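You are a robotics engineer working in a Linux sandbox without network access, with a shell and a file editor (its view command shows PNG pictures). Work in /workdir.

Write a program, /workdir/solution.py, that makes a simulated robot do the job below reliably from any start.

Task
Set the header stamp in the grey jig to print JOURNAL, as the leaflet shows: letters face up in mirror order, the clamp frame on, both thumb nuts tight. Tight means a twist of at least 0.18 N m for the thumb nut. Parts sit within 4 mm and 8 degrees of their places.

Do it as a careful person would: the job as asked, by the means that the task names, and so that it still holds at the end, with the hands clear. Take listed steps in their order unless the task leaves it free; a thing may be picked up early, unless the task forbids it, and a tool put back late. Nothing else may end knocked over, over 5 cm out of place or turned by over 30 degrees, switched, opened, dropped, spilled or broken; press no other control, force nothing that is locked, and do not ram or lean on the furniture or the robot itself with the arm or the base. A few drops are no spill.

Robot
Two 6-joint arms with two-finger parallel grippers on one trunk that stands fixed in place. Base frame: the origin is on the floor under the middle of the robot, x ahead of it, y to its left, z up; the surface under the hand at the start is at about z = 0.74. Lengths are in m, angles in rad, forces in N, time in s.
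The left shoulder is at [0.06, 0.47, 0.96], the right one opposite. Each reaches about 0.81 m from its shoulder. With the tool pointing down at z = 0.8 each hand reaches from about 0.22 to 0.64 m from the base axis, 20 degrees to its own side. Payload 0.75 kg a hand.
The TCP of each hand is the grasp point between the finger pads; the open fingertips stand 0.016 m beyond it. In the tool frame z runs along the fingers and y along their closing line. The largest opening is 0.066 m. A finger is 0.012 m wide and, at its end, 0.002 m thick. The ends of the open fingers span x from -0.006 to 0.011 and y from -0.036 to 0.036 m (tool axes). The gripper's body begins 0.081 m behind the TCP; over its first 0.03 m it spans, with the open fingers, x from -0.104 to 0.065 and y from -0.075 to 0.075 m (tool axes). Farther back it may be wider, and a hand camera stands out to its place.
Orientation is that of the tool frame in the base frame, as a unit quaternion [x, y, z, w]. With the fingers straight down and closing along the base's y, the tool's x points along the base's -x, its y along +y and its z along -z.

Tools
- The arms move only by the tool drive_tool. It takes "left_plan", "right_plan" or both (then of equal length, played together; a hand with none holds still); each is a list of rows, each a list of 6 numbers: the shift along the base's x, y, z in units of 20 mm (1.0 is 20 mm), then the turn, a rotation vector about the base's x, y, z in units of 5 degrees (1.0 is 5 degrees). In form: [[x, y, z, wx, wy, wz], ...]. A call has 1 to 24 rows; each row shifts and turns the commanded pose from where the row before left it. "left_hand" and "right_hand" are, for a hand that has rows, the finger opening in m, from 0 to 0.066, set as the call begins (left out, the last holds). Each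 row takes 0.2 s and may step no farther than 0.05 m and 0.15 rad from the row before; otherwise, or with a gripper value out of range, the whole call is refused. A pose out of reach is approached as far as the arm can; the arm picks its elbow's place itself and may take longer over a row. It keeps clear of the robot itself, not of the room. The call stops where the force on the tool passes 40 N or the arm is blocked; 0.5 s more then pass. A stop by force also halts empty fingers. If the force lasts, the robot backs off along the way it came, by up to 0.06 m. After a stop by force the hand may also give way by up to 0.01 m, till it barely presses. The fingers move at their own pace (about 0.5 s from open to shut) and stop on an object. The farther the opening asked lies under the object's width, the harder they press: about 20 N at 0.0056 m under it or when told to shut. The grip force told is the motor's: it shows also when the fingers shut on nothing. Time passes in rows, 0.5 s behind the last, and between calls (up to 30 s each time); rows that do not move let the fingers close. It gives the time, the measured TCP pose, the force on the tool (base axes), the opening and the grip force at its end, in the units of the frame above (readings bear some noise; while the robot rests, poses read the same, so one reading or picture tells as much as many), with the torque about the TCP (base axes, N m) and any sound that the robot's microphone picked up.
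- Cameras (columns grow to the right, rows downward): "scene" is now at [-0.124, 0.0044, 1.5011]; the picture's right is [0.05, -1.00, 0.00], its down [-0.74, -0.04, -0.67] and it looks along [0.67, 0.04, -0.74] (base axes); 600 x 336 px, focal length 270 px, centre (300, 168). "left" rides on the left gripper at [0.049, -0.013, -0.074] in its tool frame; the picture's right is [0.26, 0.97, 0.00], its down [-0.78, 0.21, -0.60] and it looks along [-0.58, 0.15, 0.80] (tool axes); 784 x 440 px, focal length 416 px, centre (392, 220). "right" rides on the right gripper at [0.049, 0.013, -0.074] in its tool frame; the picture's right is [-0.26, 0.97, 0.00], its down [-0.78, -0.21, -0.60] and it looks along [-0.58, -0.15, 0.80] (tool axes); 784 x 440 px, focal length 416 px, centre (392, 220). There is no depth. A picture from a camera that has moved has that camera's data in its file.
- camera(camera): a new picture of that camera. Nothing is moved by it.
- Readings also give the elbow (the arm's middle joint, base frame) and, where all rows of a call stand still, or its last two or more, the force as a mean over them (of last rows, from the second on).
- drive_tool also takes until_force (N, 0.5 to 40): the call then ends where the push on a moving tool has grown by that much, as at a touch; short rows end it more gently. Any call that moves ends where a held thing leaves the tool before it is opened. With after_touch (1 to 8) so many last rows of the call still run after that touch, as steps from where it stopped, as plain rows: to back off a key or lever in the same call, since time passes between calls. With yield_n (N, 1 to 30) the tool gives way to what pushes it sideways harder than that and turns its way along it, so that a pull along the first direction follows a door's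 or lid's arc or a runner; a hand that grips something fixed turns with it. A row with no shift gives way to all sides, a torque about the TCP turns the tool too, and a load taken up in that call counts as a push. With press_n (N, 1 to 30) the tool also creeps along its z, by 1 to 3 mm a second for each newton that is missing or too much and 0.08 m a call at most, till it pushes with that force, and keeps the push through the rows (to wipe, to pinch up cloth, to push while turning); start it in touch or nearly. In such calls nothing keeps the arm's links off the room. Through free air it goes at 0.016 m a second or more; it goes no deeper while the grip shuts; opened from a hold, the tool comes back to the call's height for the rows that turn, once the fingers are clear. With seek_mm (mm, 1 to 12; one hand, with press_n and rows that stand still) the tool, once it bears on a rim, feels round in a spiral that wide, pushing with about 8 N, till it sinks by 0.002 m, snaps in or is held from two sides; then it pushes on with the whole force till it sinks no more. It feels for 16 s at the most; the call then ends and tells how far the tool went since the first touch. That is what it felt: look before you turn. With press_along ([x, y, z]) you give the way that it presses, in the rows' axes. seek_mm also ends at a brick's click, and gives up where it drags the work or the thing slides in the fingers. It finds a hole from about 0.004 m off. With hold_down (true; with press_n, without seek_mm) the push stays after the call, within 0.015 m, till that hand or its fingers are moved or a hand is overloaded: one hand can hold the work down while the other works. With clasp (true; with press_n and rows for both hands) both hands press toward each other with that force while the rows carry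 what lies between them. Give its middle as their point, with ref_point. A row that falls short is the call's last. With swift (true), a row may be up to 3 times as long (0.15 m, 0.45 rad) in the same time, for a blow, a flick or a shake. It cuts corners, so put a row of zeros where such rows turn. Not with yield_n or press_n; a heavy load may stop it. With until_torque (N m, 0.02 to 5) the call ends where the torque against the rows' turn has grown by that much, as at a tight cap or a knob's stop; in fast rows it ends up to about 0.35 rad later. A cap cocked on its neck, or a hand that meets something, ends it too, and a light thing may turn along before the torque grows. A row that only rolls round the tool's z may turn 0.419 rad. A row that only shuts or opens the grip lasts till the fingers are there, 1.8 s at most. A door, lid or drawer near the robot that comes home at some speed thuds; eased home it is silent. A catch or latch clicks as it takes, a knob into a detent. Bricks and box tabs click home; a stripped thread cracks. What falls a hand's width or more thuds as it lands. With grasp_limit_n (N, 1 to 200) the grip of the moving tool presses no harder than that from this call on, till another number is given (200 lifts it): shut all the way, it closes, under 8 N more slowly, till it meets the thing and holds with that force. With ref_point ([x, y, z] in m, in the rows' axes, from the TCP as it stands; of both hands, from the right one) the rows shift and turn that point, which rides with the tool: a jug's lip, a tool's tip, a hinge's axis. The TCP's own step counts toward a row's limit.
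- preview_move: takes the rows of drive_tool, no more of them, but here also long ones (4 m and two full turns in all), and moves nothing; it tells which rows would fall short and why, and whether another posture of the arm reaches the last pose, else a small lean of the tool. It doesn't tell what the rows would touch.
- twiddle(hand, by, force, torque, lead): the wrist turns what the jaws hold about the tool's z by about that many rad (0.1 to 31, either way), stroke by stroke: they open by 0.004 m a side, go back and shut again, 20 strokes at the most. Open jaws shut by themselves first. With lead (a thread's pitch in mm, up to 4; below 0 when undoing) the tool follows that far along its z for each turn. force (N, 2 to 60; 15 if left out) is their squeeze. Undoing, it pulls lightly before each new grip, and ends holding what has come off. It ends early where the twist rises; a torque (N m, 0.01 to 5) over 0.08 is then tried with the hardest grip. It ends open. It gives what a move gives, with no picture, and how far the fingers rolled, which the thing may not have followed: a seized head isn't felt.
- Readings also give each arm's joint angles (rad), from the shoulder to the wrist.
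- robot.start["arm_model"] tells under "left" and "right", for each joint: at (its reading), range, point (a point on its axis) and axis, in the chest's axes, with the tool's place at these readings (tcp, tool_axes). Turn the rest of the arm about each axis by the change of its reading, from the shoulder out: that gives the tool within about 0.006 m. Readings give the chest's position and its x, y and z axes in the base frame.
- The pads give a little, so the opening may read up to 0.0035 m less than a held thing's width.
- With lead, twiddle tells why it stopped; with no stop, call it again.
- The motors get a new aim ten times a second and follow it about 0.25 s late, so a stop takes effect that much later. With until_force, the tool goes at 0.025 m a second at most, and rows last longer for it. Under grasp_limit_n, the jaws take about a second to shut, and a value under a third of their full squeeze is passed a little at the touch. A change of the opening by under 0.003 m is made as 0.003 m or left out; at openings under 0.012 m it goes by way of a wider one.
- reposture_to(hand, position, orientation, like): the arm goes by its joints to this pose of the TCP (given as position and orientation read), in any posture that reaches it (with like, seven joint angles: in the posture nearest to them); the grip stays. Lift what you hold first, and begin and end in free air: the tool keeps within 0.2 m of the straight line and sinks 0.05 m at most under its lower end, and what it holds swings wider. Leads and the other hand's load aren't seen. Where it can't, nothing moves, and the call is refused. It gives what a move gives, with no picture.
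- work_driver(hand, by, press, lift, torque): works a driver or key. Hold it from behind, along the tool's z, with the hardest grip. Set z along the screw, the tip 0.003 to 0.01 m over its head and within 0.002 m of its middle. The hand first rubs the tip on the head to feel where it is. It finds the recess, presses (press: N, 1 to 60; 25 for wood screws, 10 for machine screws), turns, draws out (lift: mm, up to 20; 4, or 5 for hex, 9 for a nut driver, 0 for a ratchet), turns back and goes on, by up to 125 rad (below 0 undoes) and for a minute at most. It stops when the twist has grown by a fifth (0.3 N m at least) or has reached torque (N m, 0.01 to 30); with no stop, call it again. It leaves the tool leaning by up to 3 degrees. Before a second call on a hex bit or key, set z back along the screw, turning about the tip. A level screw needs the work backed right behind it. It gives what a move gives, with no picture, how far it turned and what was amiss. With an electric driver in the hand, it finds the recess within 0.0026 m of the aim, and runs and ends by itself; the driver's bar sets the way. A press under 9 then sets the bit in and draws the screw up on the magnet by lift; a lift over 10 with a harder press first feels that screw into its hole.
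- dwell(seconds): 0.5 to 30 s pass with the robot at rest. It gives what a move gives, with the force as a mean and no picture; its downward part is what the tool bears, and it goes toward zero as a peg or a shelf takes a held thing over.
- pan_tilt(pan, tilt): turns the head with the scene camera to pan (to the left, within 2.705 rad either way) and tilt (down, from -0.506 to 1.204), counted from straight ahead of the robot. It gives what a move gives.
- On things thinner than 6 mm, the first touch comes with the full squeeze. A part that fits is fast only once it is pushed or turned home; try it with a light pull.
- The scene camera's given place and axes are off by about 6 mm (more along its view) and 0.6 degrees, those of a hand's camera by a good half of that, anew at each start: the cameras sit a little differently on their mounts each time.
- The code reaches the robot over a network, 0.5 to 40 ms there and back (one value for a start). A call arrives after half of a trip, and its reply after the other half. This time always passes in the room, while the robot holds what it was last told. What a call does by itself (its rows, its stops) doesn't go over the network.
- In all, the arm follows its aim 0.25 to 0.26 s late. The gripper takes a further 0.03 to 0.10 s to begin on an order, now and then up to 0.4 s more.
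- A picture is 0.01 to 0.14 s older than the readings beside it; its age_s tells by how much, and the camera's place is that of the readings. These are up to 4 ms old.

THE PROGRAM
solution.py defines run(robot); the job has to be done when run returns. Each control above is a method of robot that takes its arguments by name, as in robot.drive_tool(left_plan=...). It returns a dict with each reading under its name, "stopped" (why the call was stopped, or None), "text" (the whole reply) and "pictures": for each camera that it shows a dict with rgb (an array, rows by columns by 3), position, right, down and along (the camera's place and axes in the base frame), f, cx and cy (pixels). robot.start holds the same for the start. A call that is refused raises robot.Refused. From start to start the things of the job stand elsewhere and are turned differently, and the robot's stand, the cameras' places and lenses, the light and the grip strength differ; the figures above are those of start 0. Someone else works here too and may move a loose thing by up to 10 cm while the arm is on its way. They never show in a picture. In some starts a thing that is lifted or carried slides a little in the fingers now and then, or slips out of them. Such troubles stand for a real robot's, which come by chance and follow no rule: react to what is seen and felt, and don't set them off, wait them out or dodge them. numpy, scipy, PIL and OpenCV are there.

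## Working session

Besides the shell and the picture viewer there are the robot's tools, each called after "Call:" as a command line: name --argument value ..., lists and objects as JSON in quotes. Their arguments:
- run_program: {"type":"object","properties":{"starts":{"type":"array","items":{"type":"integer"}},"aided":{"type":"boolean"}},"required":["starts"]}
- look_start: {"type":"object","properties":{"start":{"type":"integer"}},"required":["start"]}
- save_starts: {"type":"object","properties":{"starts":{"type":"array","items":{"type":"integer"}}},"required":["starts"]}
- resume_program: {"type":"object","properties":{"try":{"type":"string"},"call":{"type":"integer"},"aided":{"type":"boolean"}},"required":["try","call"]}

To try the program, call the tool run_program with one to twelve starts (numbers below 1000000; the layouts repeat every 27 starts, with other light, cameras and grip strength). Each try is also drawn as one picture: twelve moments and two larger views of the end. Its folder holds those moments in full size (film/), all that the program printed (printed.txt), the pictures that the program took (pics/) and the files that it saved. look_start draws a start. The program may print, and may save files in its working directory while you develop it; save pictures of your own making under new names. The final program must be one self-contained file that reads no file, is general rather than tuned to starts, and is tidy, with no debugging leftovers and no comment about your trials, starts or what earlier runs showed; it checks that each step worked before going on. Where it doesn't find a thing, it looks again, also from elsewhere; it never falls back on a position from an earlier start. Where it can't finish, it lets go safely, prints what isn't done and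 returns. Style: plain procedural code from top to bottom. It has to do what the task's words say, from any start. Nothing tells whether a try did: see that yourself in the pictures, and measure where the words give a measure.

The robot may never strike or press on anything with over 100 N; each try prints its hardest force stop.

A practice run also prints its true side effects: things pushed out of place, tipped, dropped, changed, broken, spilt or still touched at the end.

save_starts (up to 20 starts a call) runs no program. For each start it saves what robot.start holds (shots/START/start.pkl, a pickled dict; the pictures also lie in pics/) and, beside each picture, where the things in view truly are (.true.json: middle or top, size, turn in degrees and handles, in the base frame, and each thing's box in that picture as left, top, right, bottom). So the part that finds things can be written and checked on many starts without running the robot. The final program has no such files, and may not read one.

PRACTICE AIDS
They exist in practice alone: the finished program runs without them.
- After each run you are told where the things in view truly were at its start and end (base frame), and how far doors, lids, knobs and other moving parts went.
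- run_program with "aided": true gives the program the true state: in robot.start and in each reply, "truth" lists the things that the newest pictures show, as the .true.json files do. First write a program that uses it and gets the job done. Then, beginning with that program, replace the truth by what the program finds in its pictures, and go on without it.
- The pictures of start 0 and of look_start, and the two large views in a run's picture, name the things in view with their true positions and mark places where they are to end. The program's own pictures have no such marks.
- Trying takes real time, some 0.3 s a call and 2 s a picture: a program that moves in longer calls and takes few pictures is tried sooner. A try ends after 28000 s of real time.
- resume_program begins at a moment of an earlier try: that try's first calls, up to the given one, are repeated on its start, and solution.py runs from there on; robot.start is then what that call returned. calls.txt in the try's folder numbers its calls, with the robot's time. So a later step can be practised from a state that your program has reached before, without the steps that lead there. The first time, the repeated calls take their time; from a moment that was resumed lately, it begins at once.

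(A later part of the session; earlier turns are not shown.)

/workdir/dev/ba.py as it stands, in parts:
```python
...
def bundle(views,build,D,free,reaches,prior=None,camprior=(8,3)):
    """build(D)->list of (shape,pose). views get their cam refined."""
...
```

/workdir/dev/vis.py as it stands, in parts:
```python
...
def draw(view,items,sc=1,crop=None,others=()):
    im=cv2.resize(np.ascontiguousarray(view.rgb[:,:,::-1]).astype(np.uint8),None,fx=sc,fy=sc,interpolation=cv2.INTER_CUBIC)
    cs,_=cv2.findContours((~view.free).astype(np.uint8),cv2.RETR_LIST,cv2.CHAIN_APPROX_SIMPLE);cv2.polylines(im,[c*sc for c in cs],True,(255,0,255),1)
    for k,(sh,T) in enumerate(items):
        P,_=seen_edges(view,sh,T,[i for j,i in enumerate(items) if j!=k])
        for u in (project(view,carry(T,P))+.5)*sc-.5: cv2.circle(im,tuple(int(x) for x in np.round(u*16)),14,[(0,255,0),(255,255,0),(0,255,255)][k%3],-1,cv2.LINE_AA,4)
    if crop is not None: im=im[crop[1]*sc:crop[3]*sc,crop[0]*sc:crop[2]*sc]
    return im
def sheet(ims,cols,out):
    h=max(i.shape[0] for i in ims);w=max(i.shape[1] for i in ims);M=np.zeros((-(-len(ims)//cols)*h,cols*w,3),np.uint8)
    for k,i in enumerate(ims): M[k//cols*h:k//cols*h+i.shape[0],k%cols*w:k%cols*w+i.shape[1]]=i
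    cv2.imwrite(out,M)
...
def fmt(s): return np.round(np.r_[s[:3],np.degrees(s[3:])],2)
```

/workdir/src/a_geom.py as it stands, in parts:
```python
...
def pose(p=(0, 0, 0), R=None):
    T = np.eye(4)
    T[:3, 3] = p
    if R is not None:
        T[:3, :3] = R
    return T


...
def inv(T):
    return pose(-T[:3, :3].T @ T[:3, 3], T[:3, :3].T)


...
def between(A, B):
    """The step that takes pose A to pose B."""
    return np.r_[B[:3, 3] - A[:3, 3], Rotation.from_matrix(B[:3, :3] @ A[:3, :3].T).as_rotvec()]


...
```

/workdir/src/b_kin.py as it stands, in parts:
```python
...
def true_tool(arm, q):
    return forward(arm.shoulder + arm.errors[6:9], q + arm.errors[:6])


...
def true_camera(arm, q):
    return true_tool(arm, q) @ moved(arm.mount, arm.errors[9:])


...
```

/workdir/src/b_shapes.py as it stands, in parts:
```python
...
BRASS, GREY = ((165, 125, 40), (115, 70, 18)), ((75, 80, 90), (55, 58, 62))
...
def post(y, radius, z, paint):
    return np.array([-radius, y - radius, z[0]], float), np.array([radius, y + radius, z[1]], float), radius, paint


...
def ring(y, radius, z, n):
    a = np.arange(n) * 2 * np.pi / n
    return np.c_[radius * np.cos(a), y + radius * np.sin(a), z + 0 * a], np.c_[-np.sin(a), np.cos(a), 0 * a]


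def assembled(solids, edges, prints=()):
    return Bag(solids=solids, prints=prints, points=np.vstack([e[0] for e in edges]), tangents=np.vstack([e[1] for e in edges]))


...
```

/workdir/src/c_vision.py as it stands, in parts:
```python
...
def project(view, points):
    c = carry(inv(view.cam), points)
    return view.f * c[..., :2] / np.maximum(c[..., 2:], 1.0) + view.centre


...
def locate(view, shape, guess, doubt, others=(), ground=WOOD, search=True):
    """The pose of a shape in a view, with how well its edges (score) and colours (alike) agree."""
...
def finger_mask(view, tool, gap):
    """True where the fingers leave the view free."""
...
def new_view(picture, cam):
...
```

View /workdir/v/a.png

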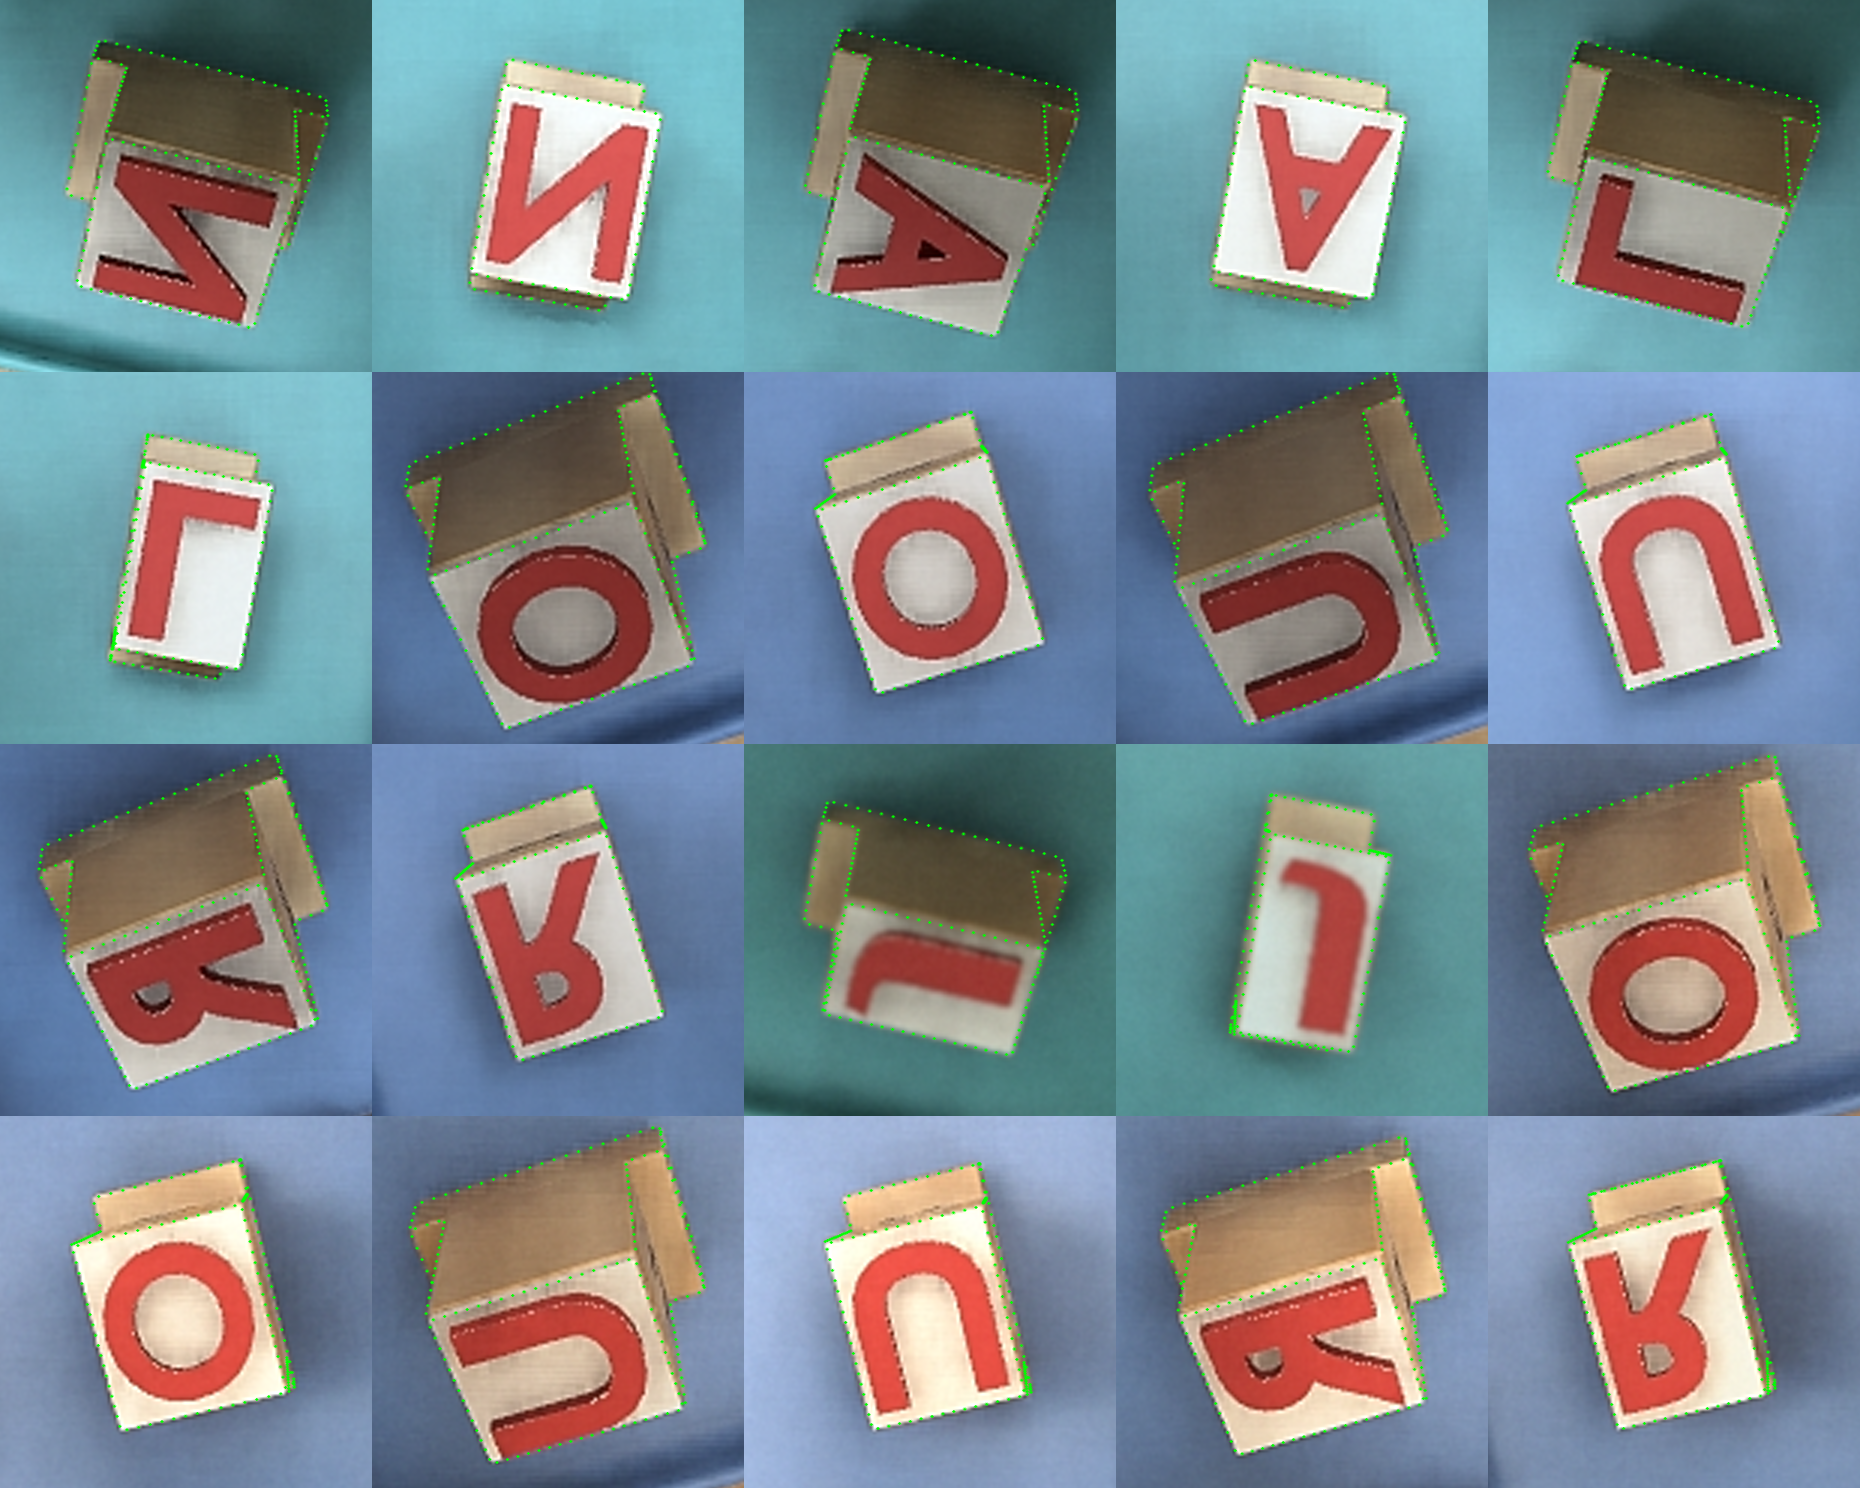

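```bash
cd /workdir; cat > /tmp/m3.py <<'EOF'
for f in ('src/a_geom.py','src/b_kin.py','src/b_shapes.py','src/c_vision.py','dev/vis.py','dev/ba.py'): exec(open(f).read())
D,views=pickle.load(open('/tmp/let.pkl','rb'))
S=16;n=22*S
g=(np.arange(n)+.5-n/2)/S
P=np.stack(np.broadcast_arrays(-g[:,None],-g[None,:],33.),-1)  # rows: -x, cols: -y
ims=[];out={}
for k in 'JOURNAL':
    vs=[v for v in views if v.n==k];R=[]
    for v in vs:
        im=cv2.remap(v.rgb,project(v,P).astype(np.float32),None,cv2.INTER_CUBIC);R.append(im)
    for im in R[:2]:
        im=np.clip(im[:,:,::-1],0,255).astype(np.uint8).copy()
        for t in range(-10,11,2):
            c=int(n/2+t*S);col=(0,0,0) if t else (255,0,0)
            im[c,::3]=col;im[::3,c]=col
        ims.append(im)
    m=0
    for im in R[1::2]:
        gr=im[...,1];hi=np.percentile(gr,75);lo=np.percentile(gr[(im[...,0]>1.6*im[...,1])],50);m=m+(hi-gr)/(hi-lo)/len(R[1::2])
    m=(cv2.GaussianBlur(m,(0,0),1.5)>.5)&(abs(P[...,0])<9.3)&(abs(P[...,1])<D['w'+k]/2-.45)
    cs,_=cv2.findContours(m.astype(np.uint8),cv2.RETR_LIST,cv2.CHAIN_APPROX_NONE)
    out[k]=[]
    for c in cs:
        if cv2.contourArea(c)>2*S*S:
            a=cv2.approxPolyDP(c,2.6,True)[:,0];out[k].append(P[a[:,1],a[:,0],:2]);print(k,np.round(out[k][-1],1).tolist())
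sheet(ims,5,'v/a.png')
EOF
python3 /tmp/m3.py
```

```text
J [[7.8, 4.2], [6.4, 4.4], [-3.7, 4.4], [-5.1, 4.1], [-6.0, 3.6], [-7.0, 2.2], [-7.7, -0.4], [-7.7, -3.3], [-6.8, -4.0], [-5.8, -4.1], [-5.5, -3.7], [-5.6, -2.7], [-5.2, -1.0], [-4.3, -0.3], [7.6, 0.0], [7.9, 0.6]]
O [[4.6, 0.3], [4.4, -1.2], [3.7, -2.5], [2.7, -3.5], [0.3, -4.2], [-1.8, -4.0], [-3.2, -3.3], [-4.6, -1.7], [-4.9, -0.1], [-4.7, 1.4], [-3.7, 3.0], [-2.0, 4.2], [-0.2, 4.5], [1.4, 4.3], [3.1, 3.4], [4.2, 2.0]]
O [[8.0, 0.2], [7.5, 2.7], [6.6, 4.3], [5.4, 5.6], [2.7, 7.1], [-0.0, 7.5], [-2.9, 7.1], [-4.6, 6.3], [-6.3, 4.9], [-7.7, 2.5], [-8.0, -0.4], [-7.6, -2.5], [-6.4, -4.6], [-4.9, -6.0], [-2.4, -7.2], [0.7, -7.5], [3.0, -7.0], [4.7, -6.2], [6.3, -4.7], [7.5, -2.6]]
U [[8.0, -6.6], [8.1, -4.0], [7.8, -3.3], [-2.3, -3.3], [-3.8, -2.8], [-4.6, -1.6], [-4.8, -0.6], [-4.8, 1.0], [-4.3, 2.2], [-3.0, 3.3], [-1.4, 3.6], [7.9, 3.7], [8.0, 6.5], [7.8, 6.8], [-0.2, 6.8], [-3.3, 6.6], [-5.4, 5.7], [-7.1, 4.0], [-8.0, 1.1], [-8.1, -0.0], [-7.8, -1.8], [-7.1, -3.8], [-5.4, -5.7], [-3.9, -6.5], [-1.9, -6.8], [7.4, -6.8]]
R [[4.5, -2.7], [4.1, -2.9], [2.0, -2.8], [2.0, -1.0], [2.5, -0.5], [3.8, -0.5], [4.5, -1.5]]
R [[8.0, -6.5], [7.8, -0.5], [7.3, 1.0], [6.1, 2.3], [4.1, 3.1], [2.5, 3.2], [1.0, 2.8], [-0.8, 1.6], [-7.9, 6.3], [-7.9, 2.7], [-3.1, -0.5], [-2.4, -1.3], [-1.9, -2.3], [-2.0, -2.9], [-7.9, -3.0], [-7.9, -6.4]]
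N [[8.0, 6.8], [7.3, 7.1], [-7.8, 7.0], [-8.0, 6.5], [-7.8, 4.3], [-1.3, -1.0], [1.7, -3.7], [-0.1, -4.0], [-7.9, -4.0], [-8.0, -6.8], [-7.3, -7.0], [7.9, -6.9], [8.0, -5.0], [7.8, -4.5], [2.6, 0.0], [0.7, 1.3], [-0.0, 2.1], [0.0, 2.7], [-0.7, 2.5], [-0.8, 3.4], [-1.2, 3.6], [1.0, 3.9], [4.1, 3.8], [4.9, 4.1], [7.5, 3.8], [7.9, 4.2]]
A [[8.0, -1.0], [8.0, 0.7], [7.5, 1.2], [-7.0, 6.9], [-8.0, 7.0], [-8.0, 4.1], [-4.0, 2.4], [-3.7, 2.0], [-3.7, 1.2], [-3.7, -2.3], [-4.9, -3.0], [-5.8, -3.2], [-8.0, -4.3], [-8.1, -6.5], [-7.8, -7.1], [3.0, -3.2]]
L [[7.9, -5.5], [8.0, -2.3], [7.6, -1.9], [-4.5, -1.9], [-4.9, -1.0], [-4.7, -0.7], [-5.0, 3.4], [-4.8, 5.2], [-5.4, 5.5], [-7.9, 5.5], [-8.1, 5.3], [-8.0, -5.5], [5.9, -5.7]]
```

View /workdir/v/a.png

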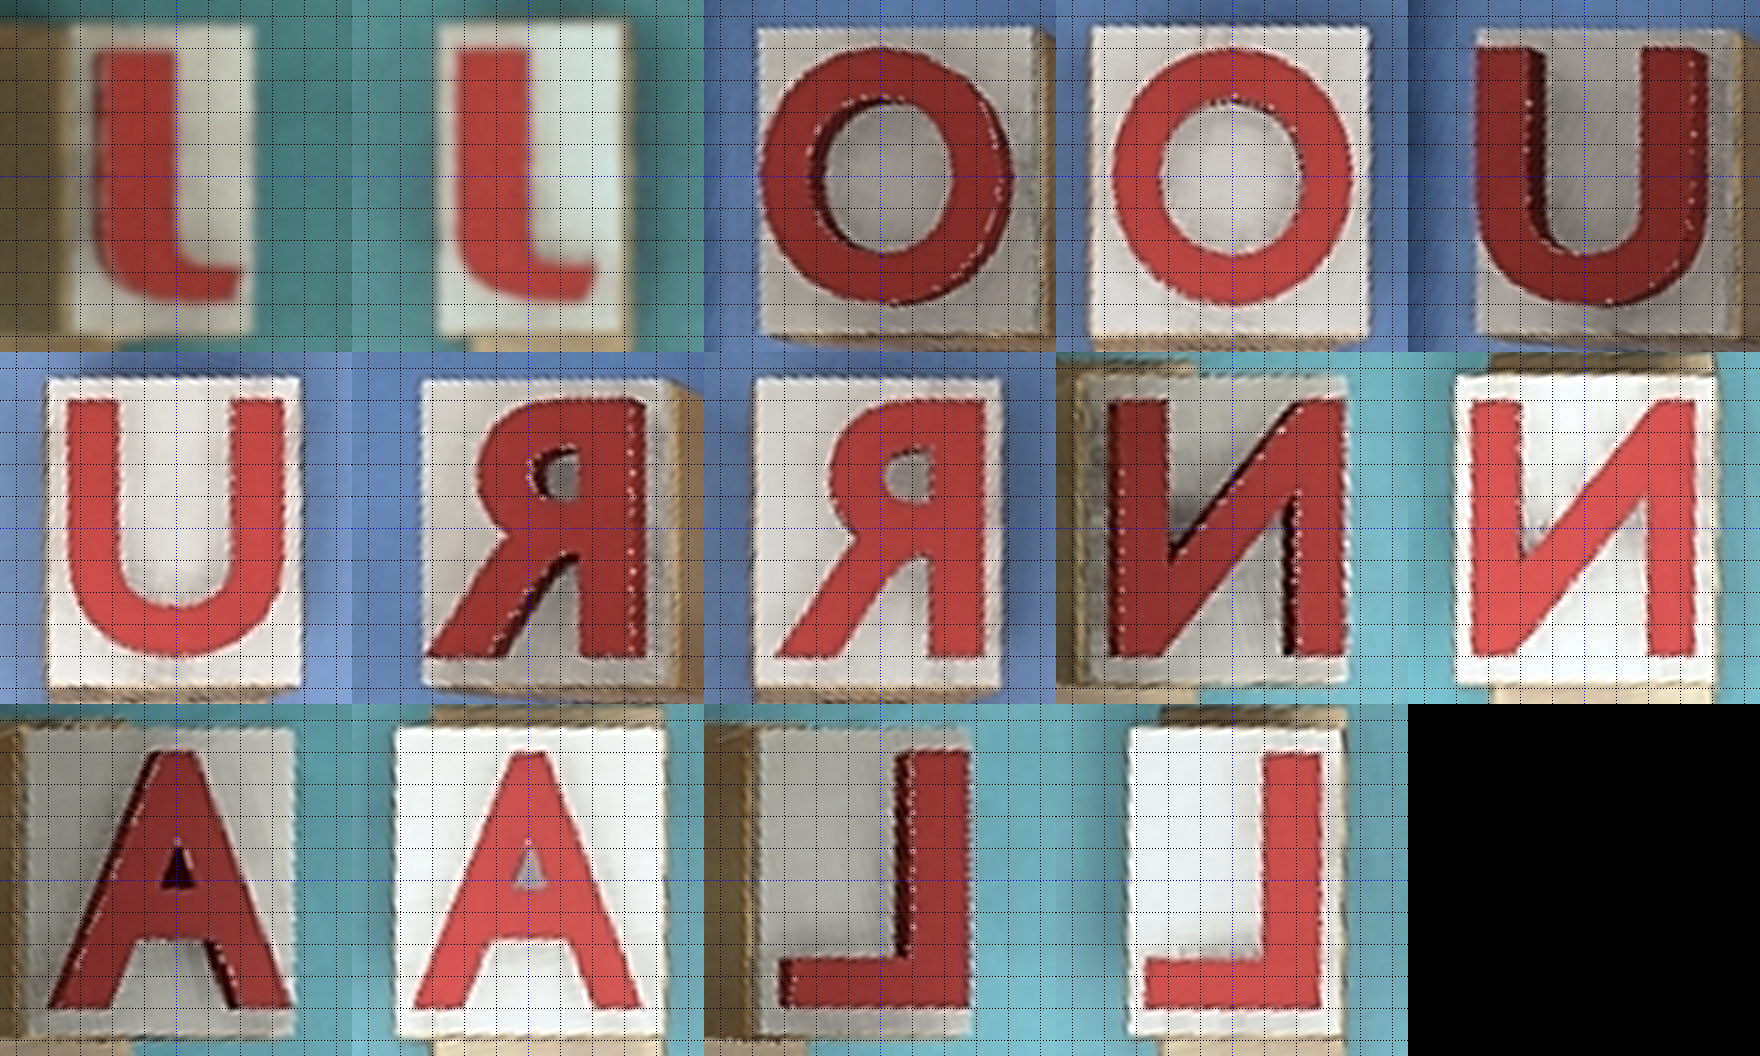

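```bash
cd /workdir; cat > /tmp/m4.py <<'EOF'
for f in ('src/a_geom.py','src/b_kin.py','src/b_shapes.py','src/c_vision.py','dev/vis.py','dev/ba.py'): exec(open(f).read())
W=pickle.load(open('/tmp/k4.pkl','rb'))
D=dict(r=12.7,h=13.,hole=3.2,r0=12.7,x=0,y=0)
def nut(d):
    d=Bag(**d)
    return assembled([post(0,d.r,(0,d.h),BRASS)],[ring(0,d.r,d.h,60),ring(0,d.r0,0,60),ring(0,d.hole,d.h,24)])
views=[]
for run,ks in (('006_start15',(102,106,110)),('006_start17',(203,207))):
    L=pickle.load(open(f'runs/{run}/log.pkl','rb'));w=W[run]
    for k in ks:
        e=L[k];arm=w.arms[0 if e['h']=='left' else 1]
        t=e['what'];v=new_view(e['pic'],true_camera(arm,e['q']));v.free=finger_mask(v,true_tool(arm,e['q']),66)
        g=pose((t['centre'][0]*1000,t['centre'][1]*1000,740))
        f=locate(v,nut(D),g,np.diag(np.r_[2,2,.1,.001,.001,.001]**2))
        print(t['centre'],t['size'],fmt(between(g,f.pose)),round(f.score,2),round(f.alike,2))
        v.cam=inv(f.pose)@v.cam;views.append(v)
build=lambda d:[(nut(d),np.eye(4))]
D=bundle(views,build,D,['r','h','hole','r0'],[3,3,2,2,1.5,1.5,1.5],camprior=(.3,.1))
ims=[]
for v in views:
    c=project(v,[0,0,8.]).astype(int);c=np.clip(c,70,[784-70,440-70]);ims.append(draw(v,build(D),4,(c[0]-70,c[1]-70,c[0]+70,c[1]+70)))
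sheet(ims,3,'v/a.png')
EOF
python3 /tmp/m4.py
```

```text
[0.572, 0.247, 0.746] [0.026, 0.026, 0.013] [ 0.23  0.63 -0.    0.    0.    0.  ] 0.57 0.74
[0.572, 0.247, 0.746] [0.026, 0.026, 0.013] [ 0.41  0.35 -0.01 -0.    0.    0.  ] 0.69 0.77
[0.572, 0.247, 0.746] [0.026, 0.026, 0.013] [ 0.97 -0.12  0.    0.    0.   -0.  ] 0.68 0.65
[0.295, -0.307, 0.746] [0.026, 0.026, 0.013] [-1.86  0.46 -0.01 -0.    0.    0.  ] 0.55 0.79
[0.295, -0.307, 0.746] [0.026, 0.026, 0.013] [-0.99  0.93 -0.   -0.    0.   -0.  ] 0.67 0.64
3 med 0.524 in 0.619
3 med 0.489 in 0.614
2 med 0.495 in 0.621
2 med 0.48 in 0.629
1.5 med 0.497 in 0.612
1.5 med 0.479 in 0.608
1.5 med 0.495 in 0.602
r=12.53(0.03) h=13.09(0.18) hole=3.20(0.03) r0=12.58(0.08)
```

View /workdir/v/a.png

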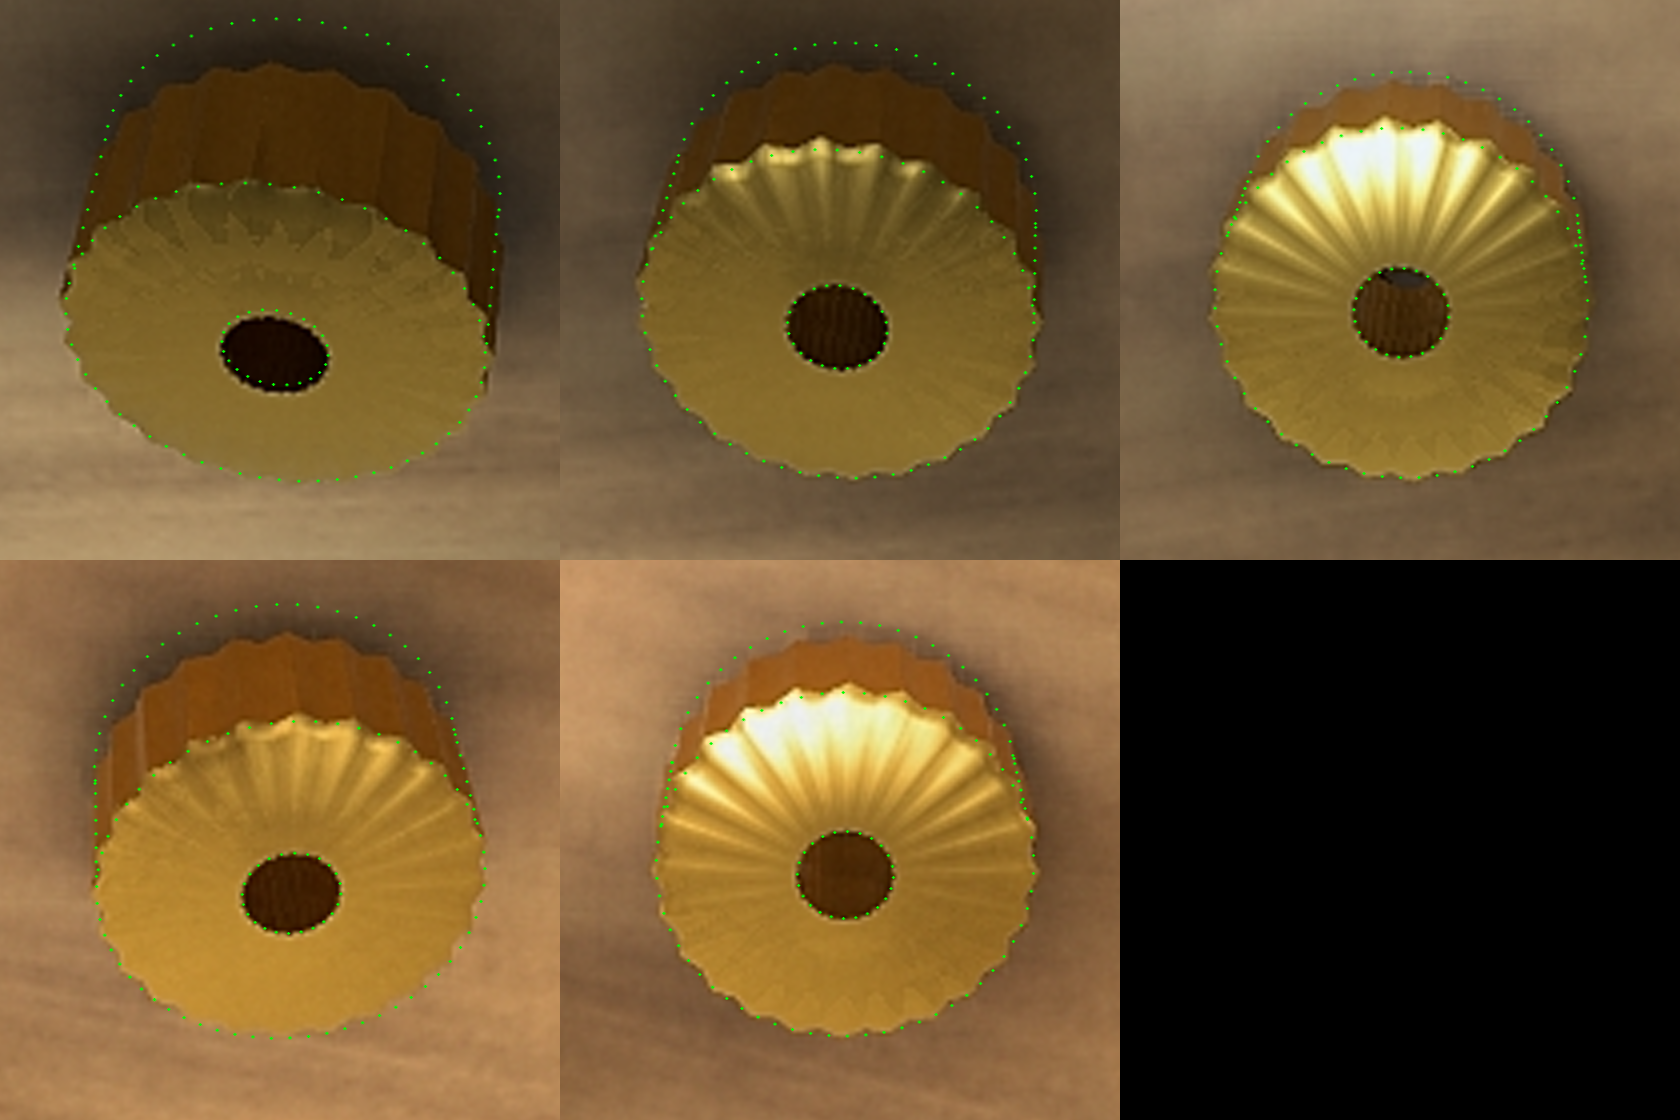

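```bash
cd /workdir; sed -i 's/r0=12.7,x=0,y=0/z0=4.5/; s/\[post(0,d.r,(0,d.h),BRASS)\]/[post(0,d.r,(d.z0,d.h),BRASS)]/; s/ring(0,d.r0,0,60)/ring(0,d.r,d.z0,60)/; s/'"'r0'"'\]/'"'z0'"']/' /tmp/m4.py; python3 /tmp/m4.py; ls v | head -80; ls runs/004_start0/pics | head -30; ls runs/005_start25/pics | wc -l
```

```text
[0.572, 0.247, 0.746] [0.026, 0.026, 0.013] [ 0.14  0.69  0.   -0.    0.   -0.  ] 0.63 0.78
[0.572, 0.247, 0.746] [0.026, 0.026, 0.013] [0.35 0.39 0.   0.   0.   0.  ] 0.71 0.8
[0.572, 0.247, 0.746] [0.026, 0.026, 0.013] [ 0.93 -0.14  0.    0.    0.    0.  ] 0.74 0.66
[0.295, -0.307, 0.746] [0.026, 0.026, 0.013] [-1.93  0.4  -0.01 -0.    0.   -0.  ] 0.62 0.83
[0.295, -0.307, 0.746] [0.026, 0.026, 0.013] [-1.07  0.87 -0.   -0.    0.   -0.  ] 0.73 0.66
3 med 0.475 in 0.704
3 med 0.456 in 0.726
2 med 0.421 in 0.717
2 med 0.423 in 0.722
1.5 med 0.406 in 0.704
1.5 med 0.422 in 0.697
1.5 med 0.419 in 0.701
r=12.56(0.04) h=13.17(0.27) hole=3.19(0.03) z0=3.77(0.31)
a.png
b.png
c.png
000_left.json
000_left.png
000_right.json
000_right.png
000_scene.json
000_scene.png
003_right.json
003_right.png
006_right.json
006_right.png
008_right.json
008_right.png
010_right.json
010_right.png
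012_right.json
012_right.png
015_right.json
015_right.png
017_right.json
017_right.png
019_right.json
019_right.png
021_right.json
021_right.png
024_right.json
024_right.png
026_right.json
026_right.png
029_right.json
029_right.png
106
```

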